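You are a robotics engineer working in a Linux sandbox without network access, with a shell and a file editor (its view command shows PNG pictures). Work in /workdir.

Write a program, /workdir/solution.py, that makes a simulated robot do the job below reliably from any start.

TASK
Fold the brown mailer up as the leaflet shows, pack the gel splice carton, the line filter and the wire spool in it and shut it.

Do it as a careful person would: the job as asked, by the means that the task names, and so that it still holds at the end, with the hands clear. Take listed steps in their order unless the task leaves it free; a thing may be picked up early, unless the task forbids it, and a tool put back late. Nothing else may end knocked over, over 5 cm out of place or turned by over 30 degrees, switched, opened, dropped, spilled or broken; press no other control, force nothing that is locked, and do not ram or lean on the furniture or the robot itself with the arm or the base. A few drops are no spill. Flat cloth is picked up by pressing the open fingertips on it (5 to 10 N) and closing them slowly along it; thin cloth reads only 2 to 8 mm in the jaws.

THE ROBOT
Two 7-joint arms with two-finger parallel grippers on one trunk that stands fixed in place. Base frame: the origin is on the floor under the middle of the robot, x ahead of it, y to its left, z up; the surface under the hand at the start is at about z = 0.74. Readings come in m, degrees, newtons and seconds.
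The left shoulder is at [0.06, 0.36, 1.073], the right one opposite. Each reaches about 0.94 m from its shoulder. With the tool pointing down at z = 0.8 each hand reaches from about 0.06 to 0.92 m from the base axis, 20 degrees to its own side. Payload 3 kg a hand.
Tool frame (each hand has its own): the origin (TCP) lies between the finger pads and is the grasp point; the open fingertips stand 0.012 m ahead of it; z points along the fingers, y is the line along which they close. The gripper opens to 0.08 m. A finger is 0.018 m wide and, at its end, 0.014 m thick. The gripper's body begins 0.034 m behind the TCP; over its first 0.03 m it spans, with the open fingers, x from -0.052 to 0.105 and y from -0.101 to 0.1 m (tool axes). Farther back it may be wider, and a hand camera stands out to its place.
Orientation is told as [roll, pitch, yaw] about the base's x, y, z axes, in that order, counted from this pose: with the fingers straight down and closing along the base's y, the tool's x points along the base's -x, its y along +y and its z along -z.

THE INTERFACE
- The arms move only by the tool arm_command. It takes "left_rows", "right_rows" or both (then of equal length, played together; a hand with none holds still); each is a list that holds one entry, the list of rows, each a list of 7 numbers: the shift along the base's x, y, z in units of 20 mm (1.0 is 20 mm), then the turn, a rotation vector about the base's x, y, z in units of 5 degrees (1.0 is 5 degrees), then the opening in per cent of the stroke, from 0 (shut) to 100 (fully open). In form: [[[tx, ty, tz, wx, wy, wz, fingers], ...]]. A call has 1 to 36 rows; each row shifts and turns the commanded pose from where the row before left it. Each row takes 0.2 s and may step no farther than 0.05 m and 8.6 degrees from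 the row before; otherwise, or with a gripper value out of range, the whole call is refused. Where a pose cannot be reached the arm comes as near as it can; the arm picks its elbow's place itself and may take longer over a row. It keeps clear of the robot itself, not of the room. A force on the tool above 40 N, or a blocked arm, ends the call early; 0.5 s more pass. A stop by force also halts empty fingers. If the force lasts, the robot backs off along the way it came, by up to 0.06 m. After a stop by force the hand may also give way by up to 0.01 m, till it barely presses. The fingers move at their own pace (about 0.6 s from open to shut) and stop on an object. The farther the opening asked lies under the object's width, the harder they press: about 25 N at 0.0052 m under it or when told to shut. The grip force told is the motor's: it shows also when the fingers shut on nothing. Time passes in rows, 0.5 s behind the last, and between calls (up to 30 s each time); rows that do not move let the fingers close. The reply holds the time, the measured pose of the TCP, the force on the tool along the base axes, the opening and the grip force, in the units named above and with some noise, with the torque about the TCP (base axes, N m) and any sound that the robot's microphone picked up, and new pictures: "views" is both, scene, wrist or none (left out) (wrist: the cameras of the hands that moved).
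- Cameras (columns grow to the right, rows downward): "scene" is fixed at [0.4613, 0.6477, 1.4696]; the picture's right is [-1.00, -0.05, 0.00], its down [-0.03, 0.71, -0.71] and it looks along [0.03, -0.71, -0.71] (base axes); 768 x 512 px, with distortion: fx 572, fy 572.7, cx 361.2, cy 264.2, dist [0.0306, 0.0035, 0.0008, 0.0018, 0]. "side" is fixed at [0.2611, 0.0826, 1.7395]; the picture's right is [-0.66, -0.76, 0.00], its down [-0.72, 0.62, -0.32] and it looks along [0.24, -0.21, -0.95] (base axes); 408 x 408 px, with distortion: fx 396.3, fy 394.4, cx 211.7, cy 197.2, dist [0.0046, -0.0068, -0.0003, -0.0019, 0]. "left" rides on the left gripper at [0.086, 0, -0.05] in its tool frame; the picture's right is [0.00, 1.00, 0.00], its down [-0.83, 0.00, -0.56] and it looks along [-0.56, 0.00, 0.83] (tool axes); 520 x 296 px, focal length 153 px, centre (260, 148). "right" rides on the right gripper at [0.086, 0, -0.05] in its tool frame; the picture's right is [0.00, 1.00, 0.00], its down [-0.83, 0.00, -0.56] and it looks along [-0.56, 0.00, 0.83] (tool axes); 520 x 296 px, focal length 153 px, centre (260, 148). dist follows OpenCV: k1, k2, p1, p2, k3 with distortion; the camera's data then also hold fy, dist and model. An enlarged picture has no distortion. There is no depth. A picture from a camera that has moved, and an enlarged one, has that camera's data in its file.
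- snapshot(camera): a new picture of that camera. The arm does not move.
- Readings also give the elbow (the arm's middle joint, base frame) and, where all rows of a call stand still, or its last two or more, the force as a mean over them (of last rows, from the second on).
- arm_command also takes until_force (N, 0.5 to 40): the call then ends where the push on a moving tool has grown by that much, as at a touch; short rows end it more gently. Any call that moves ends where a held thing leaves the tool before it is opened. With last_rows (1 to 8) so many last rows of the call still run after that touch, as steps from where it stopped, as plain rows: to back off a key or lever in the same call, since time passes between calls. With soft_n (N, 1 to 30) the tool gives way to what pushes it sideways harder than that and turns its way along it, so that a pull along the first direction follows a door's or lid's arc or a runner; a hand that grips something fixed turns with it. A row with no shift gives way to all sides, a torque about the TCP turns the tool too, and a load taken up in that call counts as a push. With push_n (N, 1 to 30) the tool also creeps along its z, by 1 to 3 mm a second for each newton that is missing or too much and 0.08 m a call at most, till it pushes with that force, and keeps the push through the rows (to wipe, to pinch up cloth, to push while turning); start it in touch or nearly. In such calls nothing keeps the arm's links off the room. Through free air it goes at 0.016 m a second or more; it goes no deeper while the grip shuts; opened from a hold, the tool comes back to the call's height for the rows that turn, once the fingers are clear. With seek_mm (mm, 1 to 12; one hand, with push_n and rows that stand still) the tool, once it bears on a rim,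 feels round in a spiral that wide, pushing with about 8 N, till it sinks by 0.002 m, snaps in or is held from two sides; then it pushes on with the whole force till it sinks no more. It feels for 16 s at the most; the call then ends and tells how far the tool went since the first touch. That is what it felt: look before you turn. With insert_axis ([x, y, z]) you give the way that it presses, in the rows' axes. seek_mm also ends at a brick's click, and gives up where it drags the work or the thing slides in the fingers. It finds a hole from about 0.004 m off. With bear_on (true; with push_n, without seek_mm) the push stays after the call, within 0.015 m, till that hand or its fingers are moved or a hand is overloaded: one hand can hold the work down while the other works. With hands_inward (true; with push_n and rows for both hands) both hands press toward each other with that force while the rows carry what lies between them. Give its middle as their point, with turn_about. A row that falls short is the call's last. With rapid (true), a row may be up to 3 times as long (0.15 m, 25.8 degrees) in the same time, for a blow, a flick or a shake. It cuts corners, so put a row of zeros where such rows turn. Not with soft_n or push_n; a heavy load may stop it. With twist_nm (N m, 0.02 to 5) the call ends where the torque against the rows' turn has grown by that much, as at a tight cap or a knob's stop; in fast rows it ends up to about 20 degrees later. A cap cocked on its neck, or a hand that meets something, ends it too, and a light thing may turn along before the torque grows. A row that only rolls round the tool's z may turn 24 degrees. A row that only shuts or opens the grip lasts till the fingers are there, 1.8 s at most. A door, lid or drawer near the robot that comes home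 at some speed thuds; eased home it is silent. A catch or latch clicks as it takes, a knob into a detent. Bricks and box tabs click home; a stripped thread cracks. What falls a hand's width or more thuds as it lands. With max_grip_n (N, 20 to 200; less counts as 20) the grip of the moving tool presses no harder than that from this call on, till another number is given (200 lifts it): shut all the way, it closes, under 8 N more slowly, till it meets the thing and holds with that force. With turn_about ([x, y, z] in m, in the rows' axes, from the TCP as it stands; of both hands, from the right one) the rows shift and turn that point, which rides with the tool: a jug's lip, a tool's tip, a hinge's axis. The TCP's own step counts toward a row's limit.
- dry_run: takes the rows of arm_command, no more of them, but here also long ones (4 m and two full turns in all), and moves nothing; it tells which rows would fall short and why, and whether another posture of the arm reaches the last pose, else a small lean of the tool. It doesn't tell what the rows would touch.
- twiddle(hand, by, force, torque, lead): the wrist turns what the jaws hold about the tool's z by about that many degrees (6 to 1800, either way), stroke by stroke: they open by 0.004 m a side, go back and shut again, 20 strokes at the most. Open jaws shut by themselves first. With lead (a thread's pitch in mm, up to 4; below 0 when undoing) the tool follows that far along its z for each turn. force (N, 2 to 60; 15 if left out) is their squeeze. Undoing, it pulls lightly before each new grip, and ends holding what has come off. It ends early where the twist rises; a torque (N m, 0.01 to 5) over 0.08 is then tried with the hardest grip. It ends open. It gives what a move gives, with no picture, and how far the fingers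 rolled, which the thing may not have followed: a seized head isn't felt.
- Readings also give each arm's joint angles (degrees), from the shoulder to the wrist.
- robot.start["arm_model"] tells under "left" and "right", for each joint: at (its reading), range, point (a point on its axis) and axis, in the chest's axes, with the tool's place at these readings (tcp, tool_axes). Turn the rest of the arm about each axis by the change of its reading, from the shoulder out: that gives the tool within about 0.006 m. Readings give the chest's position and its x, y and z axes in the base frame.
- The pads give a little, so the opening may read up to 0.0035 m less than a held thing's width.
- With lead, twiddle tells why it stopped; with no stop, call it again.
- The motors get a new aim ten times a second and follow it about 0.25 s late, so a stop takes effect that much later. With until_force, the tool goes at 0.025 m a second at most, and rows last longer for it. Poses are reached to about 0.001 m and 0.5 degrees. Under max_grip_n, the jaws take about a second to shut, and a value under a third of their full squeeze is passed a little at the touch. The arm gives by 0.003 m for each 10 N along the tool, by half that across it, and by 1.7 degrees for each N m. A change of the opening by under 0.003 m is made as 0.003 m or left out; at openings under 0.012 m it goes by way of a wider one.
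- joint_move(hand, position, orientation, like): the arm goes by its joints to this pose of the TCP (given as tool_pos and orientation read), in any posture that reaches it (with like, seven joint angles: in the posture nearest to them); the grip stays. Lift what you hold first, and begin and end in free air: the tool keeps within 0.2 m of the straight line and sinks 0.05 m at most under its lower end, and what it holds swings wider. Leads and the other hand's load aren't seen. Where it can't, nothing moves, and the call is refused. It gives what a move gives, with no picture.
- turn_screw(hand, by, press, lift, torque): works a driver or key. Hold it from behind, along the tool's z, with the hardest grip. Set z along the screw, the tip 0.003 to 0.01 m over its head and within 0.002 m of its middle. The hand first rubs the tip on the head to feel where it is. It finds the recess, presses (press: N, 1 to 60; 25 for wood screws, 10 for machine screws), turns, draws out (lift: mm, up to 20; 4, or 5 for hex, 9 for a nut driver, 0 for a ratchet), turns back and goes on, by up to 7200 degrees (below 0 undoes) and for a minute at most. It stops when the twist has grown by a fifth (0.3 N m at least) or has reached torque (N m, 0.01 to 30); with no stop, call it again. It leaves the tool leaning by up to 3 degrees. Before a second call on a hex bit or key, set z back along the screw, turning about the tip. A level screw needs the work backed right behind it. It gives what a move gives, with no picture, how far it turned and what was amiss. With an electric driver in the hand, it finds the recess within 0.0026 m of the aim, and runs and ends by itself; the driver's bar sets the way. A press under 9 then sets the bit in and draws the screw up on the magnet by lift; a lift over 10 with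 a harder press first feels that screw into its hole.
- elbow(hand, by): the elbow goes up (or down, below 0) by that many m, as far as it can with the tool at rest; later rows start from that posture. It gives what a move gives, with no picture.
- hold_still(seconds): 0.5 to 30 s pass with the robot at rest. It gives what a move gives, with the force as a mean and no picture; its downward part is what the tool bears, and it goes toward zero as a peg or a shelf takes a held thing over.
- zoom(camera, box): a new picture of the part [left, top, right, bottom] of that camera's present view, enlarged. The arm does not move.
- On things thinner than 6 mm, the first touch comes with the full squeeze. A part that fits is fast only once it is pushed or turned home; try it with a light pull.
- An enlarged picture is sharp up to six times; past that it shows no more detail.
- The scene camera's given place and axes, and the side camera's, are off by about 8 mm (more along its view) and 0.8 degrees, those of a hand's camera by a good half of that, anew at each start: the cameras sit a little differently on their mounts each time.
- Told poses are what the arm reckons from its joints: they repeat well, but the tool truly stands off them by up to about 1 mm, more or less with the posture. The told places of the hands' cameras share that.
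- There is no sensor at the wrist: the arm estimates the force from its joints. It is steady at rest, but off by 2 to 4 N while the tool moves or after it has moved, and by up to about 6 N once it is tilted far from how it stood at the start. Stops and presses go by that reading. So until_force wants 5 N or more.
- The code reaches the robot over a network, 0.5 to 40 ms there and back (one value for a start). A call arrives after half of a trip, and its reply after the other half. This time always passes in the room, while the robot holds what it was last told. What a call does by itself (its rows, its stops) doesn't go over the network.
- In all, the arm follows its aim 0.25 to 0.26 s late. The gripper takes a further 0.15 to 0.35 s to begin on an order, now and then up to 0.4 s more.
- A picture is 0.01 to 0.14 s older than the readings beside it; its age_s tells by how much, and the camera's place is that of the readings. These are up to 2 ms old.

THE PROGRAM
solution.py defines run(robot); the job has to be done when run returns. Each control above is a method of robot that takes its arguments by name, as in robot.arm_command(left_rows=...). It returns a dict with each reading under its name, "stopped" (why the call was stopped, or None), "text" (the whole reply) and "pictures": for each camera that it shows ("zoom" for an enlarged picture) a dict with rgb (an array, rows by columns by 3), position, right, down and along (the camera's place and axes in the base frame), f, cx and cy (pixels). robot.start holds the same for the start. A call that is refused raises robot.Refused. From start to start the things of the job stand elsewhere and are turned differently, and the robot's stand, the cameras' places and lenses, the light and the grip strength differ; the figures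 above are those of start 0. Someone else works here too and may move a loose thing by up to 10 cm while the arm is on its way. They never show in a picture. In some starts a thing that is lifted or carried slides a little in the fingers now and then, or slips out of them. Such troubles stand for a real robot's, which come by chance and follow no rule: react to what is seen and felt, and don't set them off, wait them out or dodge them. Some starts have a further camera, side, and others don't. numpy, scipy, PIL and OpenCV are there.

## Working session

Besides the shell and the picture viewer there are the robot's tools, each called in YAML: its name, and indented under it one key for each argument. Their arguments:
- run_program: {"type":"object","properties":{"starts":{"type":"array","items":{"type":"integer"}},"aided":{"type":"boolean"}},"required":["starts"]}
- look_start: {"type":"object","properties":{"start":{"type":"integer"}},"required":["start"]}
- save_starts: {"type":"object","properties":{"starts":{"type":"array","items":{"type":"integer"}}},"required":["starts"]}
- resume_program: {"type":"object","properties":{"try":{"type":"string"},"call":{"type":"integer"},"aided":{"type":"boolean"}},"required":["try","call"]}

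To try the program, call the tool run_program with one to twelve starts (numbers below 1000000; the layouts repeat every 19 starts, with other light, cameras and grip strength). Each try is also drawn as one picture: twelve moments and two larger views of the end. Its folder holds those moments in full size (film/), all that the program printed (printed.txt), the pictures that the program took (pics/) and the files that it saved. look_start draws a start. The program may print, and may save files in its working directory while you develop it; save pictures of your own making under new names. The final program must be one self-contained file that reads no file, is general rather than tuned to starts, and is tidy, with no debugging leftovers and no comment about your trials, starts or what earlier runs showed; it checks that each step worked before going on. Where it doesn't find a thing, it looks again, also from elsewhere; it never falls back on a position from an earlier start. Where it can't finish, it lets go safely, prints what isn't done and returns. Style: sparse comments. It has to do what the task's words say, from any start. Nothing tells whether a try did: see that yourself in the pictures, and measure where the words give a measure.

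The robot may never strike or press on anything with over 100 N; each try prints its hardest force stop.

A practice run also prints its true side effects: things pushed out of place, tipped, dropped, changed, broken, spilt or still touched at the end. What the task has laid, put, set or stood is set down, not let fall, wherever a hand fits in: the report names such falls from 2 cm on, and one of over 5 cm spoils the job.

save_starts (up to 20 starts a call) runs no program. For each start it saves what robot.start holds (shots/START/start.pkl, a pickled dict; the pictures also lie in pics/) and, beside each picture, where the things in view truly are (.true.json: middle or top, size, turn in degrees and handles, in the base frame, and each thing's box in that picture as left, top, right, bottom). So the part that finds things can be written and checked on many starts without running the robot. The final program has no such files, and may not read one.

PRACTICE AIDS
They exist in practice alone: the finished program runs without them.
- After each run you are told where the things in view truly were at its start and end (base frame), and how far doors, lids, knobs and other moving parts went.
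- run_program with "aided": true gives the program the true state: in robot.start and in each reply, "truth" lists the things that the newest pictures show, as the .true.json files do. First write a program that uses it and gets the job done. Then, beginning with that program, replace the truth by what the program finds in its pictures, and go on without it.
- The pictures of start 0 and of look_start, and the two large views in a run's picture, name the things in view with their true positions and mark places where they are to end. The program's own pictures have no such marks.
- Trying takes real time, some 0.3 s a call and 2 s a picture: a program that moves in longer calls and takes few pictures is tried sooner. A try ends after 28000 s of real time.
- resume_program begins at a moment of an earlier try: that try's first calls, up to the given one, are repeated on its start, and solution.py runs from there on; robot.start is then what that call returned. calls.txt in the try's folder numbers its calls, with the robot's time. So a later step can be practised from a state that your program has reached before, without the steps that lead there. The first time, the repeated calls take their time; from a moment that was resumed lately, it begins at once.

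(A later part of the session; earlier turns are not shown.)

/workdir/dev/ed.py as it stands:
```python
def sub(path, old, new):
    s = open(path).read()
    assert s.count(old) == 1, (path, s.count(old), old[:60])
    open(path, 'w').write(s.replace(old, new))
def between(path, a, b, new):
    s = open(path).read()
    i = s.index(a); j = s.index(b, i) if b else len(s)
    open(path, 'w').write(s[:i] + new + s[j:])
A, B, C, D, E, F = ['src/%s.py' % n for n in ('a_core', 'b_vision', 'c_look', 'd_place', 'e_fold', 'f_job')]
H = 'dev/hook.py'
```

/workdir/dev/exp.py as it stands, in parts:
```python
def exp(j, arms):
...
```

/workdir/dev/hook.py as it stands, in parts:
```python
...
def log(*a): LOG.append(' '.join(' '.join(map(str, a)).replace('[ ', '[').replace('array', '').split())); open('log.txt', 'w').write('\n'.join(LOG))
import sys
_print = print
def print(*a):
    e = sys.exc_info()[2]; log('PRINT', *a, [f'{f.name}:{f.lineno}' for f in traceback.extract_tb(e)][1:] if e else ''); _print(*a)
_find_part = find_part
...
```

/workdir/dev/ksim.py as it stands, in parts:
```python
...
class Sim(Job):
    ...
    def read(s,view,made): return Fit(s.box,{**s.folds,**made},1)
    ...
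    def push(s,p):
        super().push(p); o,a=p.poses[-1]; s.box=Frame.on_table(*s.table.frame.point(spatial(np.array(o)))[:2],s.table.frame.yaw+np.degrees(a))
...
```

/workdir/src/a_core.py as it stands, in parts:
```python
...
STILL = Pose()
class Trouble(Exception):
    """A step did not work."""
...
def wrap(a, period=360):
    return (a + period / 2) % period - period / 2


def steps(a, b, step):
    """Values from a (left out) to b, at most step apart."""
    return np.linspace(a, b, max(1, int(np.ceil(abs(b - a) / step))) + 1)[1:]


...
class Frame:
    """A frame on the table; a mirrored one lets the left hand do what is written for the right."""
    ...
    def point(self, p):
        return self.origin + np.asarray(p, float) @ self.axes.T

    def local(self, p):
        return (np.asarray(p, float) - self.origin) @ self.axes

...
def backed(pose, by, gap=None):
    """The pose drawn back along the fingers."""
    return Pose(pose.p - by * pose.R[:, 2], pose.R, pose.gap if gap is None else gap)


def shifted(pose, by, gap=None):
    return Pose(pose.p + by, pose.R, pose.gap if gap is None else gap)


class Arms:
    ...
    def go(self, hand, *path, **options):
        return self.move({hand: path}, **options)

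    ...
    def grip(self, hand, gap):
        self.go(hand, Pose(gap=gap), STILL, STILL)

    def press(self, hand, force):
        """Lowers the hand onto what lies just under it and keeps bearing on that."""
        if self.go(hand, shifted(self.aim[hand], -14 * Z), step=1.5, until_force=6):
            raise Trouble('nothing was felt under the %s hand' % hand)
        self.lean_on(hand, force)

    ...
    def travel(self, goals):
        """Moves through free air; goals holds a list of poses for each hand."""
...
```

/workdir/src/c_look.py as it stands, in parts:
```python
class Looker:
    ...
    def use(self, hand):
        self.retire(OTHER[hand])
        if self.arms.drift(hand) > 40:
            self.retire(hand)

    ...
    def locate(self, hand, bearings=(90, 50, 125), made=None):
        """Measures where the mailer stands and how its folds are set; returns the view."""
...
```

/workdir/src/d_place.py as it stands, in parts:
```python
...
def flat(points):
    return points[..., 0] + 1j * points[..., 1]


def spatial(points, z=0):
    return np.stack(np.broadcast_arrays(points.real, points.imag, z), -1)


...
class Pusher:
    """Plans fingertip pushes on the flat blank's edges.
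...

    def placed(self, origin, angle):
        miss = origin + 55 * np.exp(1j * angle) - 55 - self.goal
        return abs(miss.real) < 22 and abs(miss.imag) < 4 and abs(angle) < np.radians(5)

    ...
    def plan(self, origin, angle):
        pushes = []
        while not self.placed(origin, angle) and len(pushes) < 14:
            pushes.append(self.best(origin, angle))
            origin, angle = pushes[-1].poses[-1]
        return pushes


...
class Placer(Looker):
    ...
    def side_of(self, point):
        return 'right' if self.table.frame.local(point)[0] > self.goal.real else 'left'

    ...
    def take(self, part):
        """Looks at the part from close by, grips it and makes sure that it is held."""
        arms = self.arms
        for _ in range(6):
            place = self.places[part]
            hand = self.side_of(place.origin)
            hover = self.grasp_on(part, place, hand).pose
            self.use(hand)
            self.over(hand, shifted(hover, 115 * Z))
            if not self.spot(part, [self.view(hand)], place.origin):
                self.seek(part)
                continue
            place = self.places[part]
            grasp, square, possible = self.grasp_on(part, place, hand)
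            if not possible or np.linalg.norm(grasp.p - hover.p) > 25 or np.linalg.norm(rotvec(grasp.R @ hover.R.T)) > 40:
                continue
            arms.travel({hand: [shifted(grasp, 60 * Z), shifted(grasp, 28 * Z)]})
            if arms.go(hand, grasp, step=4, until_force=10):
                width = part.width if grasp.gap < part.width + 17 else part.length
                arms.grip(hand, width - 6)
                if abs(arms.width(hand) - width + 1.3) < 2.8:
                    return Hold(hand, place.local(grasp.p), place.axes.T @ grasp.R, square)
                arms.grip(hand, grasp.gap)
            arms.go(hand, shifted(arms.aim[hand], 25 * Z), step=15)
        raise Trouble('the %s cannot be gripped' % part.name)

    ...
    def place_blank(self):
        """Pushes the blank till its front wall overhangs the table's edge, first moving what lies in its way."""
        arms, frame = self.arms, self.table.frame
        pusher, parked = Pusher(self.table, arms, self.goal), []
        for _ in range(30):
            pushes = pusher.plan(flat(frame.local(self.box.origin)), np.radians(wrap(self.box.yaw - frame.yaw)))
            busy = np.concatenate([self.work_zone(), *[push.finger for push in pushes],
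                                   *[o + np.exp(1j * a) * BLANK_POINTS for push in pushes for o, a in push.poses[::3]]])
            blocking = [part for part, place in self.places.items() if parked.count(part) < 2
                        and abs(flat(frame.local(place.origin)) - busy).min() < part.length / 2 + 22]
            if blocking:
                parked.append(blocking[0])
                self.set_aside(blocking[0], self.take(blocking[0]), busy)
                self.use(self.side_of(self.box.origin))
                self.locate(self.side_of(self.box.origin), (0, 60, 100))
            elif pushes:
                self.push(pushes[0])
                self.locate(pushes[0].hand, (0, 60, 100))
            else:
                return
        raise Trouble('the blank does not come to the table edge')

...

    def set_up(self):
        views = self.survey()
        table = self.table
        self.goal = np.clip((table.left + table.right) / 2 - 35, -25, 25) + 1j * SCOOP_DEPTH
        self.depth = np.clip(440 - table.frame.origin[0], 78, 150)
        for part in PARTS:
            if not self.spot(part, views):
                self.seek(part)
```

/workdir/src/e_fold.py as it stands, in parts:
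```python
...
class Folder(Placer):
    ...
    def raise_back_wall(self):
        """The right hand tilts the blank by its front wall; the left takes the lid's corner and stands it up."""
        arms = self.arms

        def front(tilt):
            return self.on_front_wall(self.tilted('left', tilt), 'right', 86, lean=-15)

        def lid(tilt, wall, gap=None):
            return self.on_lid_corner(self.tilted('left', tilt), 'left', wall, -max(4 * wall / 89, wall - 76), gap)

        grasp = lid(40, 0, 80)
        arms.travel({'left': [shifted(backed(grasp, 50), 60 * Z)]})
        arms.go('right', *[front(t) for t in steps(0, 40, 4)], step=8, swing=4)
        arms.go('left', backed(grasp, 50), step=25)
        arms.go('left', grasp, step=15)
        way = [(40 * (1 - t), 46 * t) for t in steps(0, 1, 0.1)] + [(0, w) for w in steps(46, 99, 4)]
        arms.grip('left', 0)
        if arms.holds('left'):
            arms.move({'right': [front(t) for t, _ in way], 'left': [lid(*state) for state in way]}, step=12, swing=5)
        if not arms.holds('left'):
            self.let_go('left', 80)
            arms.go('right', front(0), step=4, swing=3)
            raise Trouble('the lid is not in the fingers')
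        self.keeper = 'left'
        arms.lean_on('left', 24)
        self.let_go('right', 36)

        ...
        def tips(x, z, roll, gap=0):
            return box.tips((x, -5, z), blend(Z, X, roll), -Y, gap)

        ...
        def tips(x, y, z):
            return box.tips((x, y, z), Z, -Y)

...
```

run_program:
  starts: [14]
  aided: true

```text
start 14: the program ran to its end; ended at 39 s after 18 calls; force stops 0; side effects: none; picture: runs/072_start14/film.png
truly, at the start (base frame, m): brown mailer middle [0.374, -0.009, 0.741], turned -117.0 degrees; gel splice carton middle [0.594, -0.246, 0.748], turned -158.0 degrees; brown mailer inside top [0.378, -0.011, 0.743], turned -117.0 degrees; line filter middle [0.365, -0.26, 0.749], turned -3.0 degrees; wire spool middle [0.487, 0.262, 0.748], turned -69.0 degrees; leaflet middle [0.789, 0.082, 0.873], turned -85.0 degrees; brown mailer right lid wing middle [0.477, -0.176, 0.741], turned to 0.0 degrees (shut 90.0, open 0.0); brown mailer left lid wing middle [0.57, 0.004, 0.741], turned to 0.0 degrees (shut 90.0, open 0.0); brown mailer left inner wall middle [0.463, 0.164, 0.741], turned to -0.0 degrees (shut 90.0, open 0.0); brown mailer tuck flap middle [0.595, -0.123, 0.741], turned to -0.0 degrees (shut 90.0, open 0.0); brown mailer left back ear middle [0.498, 0.048, 0.741], turned to 0.0 degrees (shut 90.0, open 0.0); brown mailer left wall top middle [0.447, 0.132, 0.741], turned to -0.0 degrees (shut 90.0, open 0.0); brown mailer lid middle [0.524, -0.086, 0.741], turned to -0.0 degrees (shut 90.0, open 0.0); brown mailer right back ear middle [0.399, -0.143, 0.741], turned to 0.0 degrees (shut 90.0, open 0.0); brown mailer left outer wall middle [0.43, 0.099, 0.741],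 turned to -0.0 degrees (shut 90.0, open 0.0); brown mailer back wall middle [0.45, -0.048, 0.741], turned to -0.0 degrees (shut 90.0, open 0.0)
truly, at the end (base frame, m): brown mailer middle [0.374, -0.009, 0.741], turned -117.0 degrees; gel splice carton middle [0.594, -0.246, 0.748], turned -158.0 degrees; brown mailer inside top [0.378, -0.011, 0.743], turned -117.0 degrees; line filter middle [0.365, -0.26, 0.749], turned -3.0 degrees; wire spool middle [0.487, 0.262, 0.748], turned -69.0 degrees; brown mailer right front ear middle [0.251, -0.067, 0.741], turned to -0.0 degrees (shut 90.0, open 0.0); brown mailer front wall middle [0.299, 0.03, 0.741], turned to 0.0 degrees (shut 90.0, open 0.0); brown mailer right outer wall middle [0.318, -0.118, 0.741], turned to -0.0 degrees (shut 90.0, open 0.0); brown mailer right wall top middle [0.301, -0.15, 0.741], turned to -0.0 degrees (shut 90.0, open 0.0); brown mailer right inner wall middle [0.285, -0.182, 0.741], turned to -0.0 degrees (shut 90.0, open 0.0); brown mailer left front ear middle [0.349, 0.125, 0.741], turned to -0.0 degrees (shut 90.0, open 0.0); brown mailer right back ear middle [0.399, -0.143, 0.741], turned to 0.0 degrees (shut 90.0, open 0.0); brown mailer back wall middle [0.45, -0.048, 0.741], turned to -0.0 degrees (shut 90.0, open 0.0); brown mailer left outer wall middle [0.43, 0.099, 0.741], turned to -0.0 degrees (shut 90.0, open 0.0); brown mailer left wall top middle [0.447, 0.132, 0.741], turned to -0.0 degrees (shut 90.0, open 0.0); brown mailer right lid wing middle [0.477, -0.176, 0.741], turned to 0.0 degrees (shut 90.0, open 0.0)
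truly, parts that move: brown mailer right lid wing turns from 90 (shut) to 0 (open) degrees: 0 at the start, 0 to 0 on the way, 0 at the end; brown mailer left lid wing turns from 90 (shut) to 0 (open) degrees: 0 at the start, 0 to 0 on the way, 0 at the end; brown mailer left inner wall turns from 90 (shut) to 0 (open) degrees: -0 at the start, -0 to -0 on the way, -0 at the end; brown mailer tuck flap turns from 90 (shut) to 0 (open) degrees: -0 at the start, -0 to -0 on the way, -0 at the end; brown mailer left back ear turns from 90 (shut) to 0 (open) degrees: 0 at the start, 0 to 0 on the way, 0 at the end; brown mailer left wall top turns from 90 (shut) to 0 (open) degrees: -0 at the start, -0 to -0 on the way, -0 at the end; brown mailer lid turns from 90 (shut) to 0 (open) degrees: -0 at the start, -0 to -0 on the way, -0 at the end; brown mailer right back ear turns from 90 (shut) to 0 (open) degrees: 0 at the start, 0 to 0 on the way, 0 at the end
TROUBLE 18 Trouble('end') ['exp:1584']
```

```bash
cd /workdir; dev/lg | cut -c1-200
```

```text
runs/072_start14
   ! 4 row 11 (left hand): the force on the tool changed by as much as
down [249.6 -280.9 0.5] [-0.6 0.8 0.3] [58.7, 49.6, 16.1, 95.9, -20.4, 37.4, 85.7]
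down [170.2 -9.2 4.1] [-0.6 1.5 1.1] [59.1, 21.2, 7.6, 154.0, -29.4, 5.6, 95.4]
down [200.1 -9.2 4.1] [-0.7 1.2 -0.2] [54.0, 21.9, 8.7, 152.5, -29.0, 6.7, 90.9]
side [171.7 -9.7 4.2] [-1.4 0.5 -1.3] [57.4, 21.3, 8.6, 153.7, -31.6, 6.0, 96.8]
TROUBLE 18 Trouble('end') ['exp:1584']
```

```bash
cd /workdir; python3 - <<'E'
exec(open('dev/ed.py').read())
sub(D,"return abs(miss.real) < 22 and abs(miss.imag) < 4 and abs(angle) < np.radians(5)","return abs(miss.real) < 40 and abs(miss.imag) < 22 and abs(angle) < np.radians(10)")
sub(D,"miss = origin + 55 * np.exp(1j * angle) - 55 - self.goal","miss = origin - self.goal")
sub(D,"    def placed(self, origin, angle):","    def near(self, origin, angle):")
sub(D,"while not self.placed(origin, angle)","while not self.near(origin, angle)")
sub(D,"""            pushes = pusher.plan(flat(frame.local(self.box.origin)), np.radians(wrap(self.box.yaw - frame.yaw)))
""","""            origin, angle = flat(frame.local(self.box.origin)), wrap(self.box.yaw - frame.yaw)
            pushes, hand = pusher.plan(origin, np.radians(angle)), self.side_of(self.box.origin)
""")
between(D,"                self.use(self.side_of(self.box.origin))","        raise Trouble('the blank does not come","""                self.use(hand)
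            elif pushes:
                hand = pushes[0].hand
                self.push(pushes[0])
            elif abs(origin.real - self.goal.real) > 12 or abs(origin.imag - self.goal.imag) > 3 or abs(angle) > 2.5:
                self.drag(hand, Frame(frame.point(spatial(self.goal)), frame.axes))
            else:
                return
            self.locate(hand, (0, 60, 100))
""")
sub(D,"""        arms, frame = self.arms, self.table.frame
        pusher, parked = Pusher(self.table, arms, self.goal), []""","""        frame, pusher, parked = self.table.frame, Pusher(self.table, self.arms, self.goal), []""")
sub(D,"    def set_up(self):",'''    def drag(self, hand, goal):
        """Slides the blank the last bit under the fingertips."""
        arms = self.arms
        start, end = (box.tips(30 * Y + 11 * Z, Z, -Y, 70) for box in (self.box, goal))
        self.use(hand)
        arms.travel({hand: [shifted(start, 70 * Z), shifted(start, 20 * Z)]})
        arms.go(hand, start, step=10)
        arms.press(hand, 10)
        end = shifted(end, (arms.aim[hand].p - end.p) * Z)
        arms.go(hand, end, STILL, STILL, step=4, swing=2, push_n=10, insert_axis=[0, 0, -1])
        arms.go(hand, shifted(arms.aim[hand], 30 * Z), step=15)
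        self.box = goal

    def set_up(self):''')
between(E,"        grasp = lid(40, 0, 80)","        arms.grip('left', 0)","""        # The tilted blank rides on its right wing, which lifts the lid as if the wall were raised a little.
        start = max(10, self.folds.get('back', 0))
        way = [(max(0, 45 - wall), wall) for wall in np.r_[start, steps(start, 99, 3.7)]]
        grasp = lid(*way[0], 80)
        arms.travel({'left': [shifted(backed(grasp, 50), 60 * Z)]})
        arms.go('right', *[front(t) for t in steps(0, way[0][0], 4)], step=8, swing=4)
        arms.go('left', backed(grasp, 50), step=25)
        arms.go('left', grasp, step=15)
""")
E
sed -n '/def place_blank/,/def push/p' src/d_place.py; sed -n '/def raise_back_wall/,/def take_lid/p' src/e_fold.py; python3 dev/ksim.py 10 $(seq 0 18) 2>&1 | cut -c1-200
```

```text
    def place_blank(self):
        """Pushes the blank till its front wall overhangs the table's edge, first moving what lies in its way."""
        frame, pusher, parked = self.table.frame, Pusher(self.table, self.arms, self.goal), []
        for _ in range(30):
            origin, angle = flat(frame.local(self.box.origin)), wrap(self.box.yaw - frame.yaw)
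            pushes, hand = pusher.plan(origin, np.radians(angle)), self.side_of(self.box.origin)
            busy = np.concatenate([self.work_zone(), *[push.finger for push in pushes],
                                   *[o + np.exp(1j * a) * BLANK_POINTS for push in pushes for o, a in push.poses[::3]]])
            blocking = [part for part, place in self.places.items() if parked.count(part) < 2
                        and abs(flat(frame.local(place.origin)) - busy).min() < part.length / 2 + 22]
            if blocking:
                parked.append(blocking[0])
                self.set_aside(blocking[0], self.take(blocking[0]), busy)
                self.use(hand)
            elif pushes:
                hand = pushes[0].hand
                self.push(pushes[0])
            elif abs(origin.real - self.goal.real) > 12 or abs(origin.imag - self.goal.imag) > 3 or abs(angle) > 2.5:
                self.drag(hand, Frame(frame.point(spatial(self.goal)), frame.axes))
            else:
                return
            self.locate(hand, (0, 60, 100))
        raise Trouble('the blank does not come to the table edge')

    def push(self, push):
    def raise_back_wall(self):
        """The right hand tilts the blank by its front wall; the left takes the lid's corner and stands it up."""
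        arms = self.arms

        def front(tilt):
            return self.on_front_wall(self.tilted('left', tilt), 'right', 86, lean=-15)

        def lid(tilt, wall, gap=None):
            return self.on_lid_corner(self.tilted('left', tilt), 'left', wall, -max(4 * wall / 89, wall - 76), gap)

        # The tilted blank rides on its right wing, which lifts the lid as if the wall were raised a little.
        start = max(10, self.folds.get('back', 0))
        way = [(max(0, 45 - wall), wall) for wall in np.r_[start, steps(start, 99, 3.7)]]
        grasp = lid(*way[0], 80)
        arms.travel({'left': [shifted(backed(grasp, 50), 60 * Z)]})
        arms.go('right', *[front(t) for t in steps(0, way[0][0], 4)], step=8, swing=4)
        arms.go('left', backed(grasp, 50), step=25)
        arms.go('left', grasp, step=15)
        arms.grip('left', 0)
        if arms.holds('left'):
            arms.move({'right': [front(t) for t, _ in way], 'left': [lid(*state) for state in way]}, step=12, swing=5)
        if not arms.holds('left'):
            self.let_go('left', 80)
            arms.go('right', front(0), step=4, swing=3)
            raise Trouble('the lid is not in the fingers')
        self.keeper = 'left'
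        arms.lean_on('left', 24)
        self.let_go('right', 36)

    def take_lid_corner(self, hand):
('raise the front wall', 'left') 18:j4=9 10:j4=10 [ -3 -11  16 169   8  23   5] place_blank/push/push/travel
('LEAF', 'raise the front wall', 'right') 16:j0=5 7:j0=5 [ 648. -174.  761.] front/place_blank/set_aside/go
('LEAF', 'pack the line filter', 'right') 16:j0=5 7:j0=5 [ 648. -174.  761.] sim/pack/take/go
('LEAF', 'pack the wire spool', 'left') 5:j8=-29 10:j8=-20 6:j8=5 [789. 245. 760.] sim/pack/take/go
rows [2000, 1958, 2535, 2297, 1958, 2093, 2358, 2099, 1963, 1962, 2112, 1937, 2246, 1940, 1982, 2044, 2056, 2034, 1956] joint moves [13, 10, 17, 14, 13, 12, 14, 12, 13, 10, 11, 10, 15, 11, 10, 11, 12,
```

```bash
cd /workdir; rm -rf src_068; cp -r src src_073; dev/mk 0 11; cat > dev/sum <<'E'
#!/bin/bash
# sum RUN: one line per start, with all that was unusual
cd /workdir; for d in runs/$(printf %03d $1)_*; do f=$d/log.txt
echo "== ${d##*_} push$(grep -c '^push' $f) park$(grep -c '^park' $f) $(grep -m1 -o 'front=[0-9/]*' $f) $(grep '## ' $f | sed -n 2p | grep -o 't[0-9]*$') $(tail -1 $f | cut -c1-80)"
grep 'PRINT\|REFUSED\|limit\|blocked\|reach\|thud' $f | cut -c1-150; done
E
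chmod +x dev/sum
```

```text
undefined exp run
```

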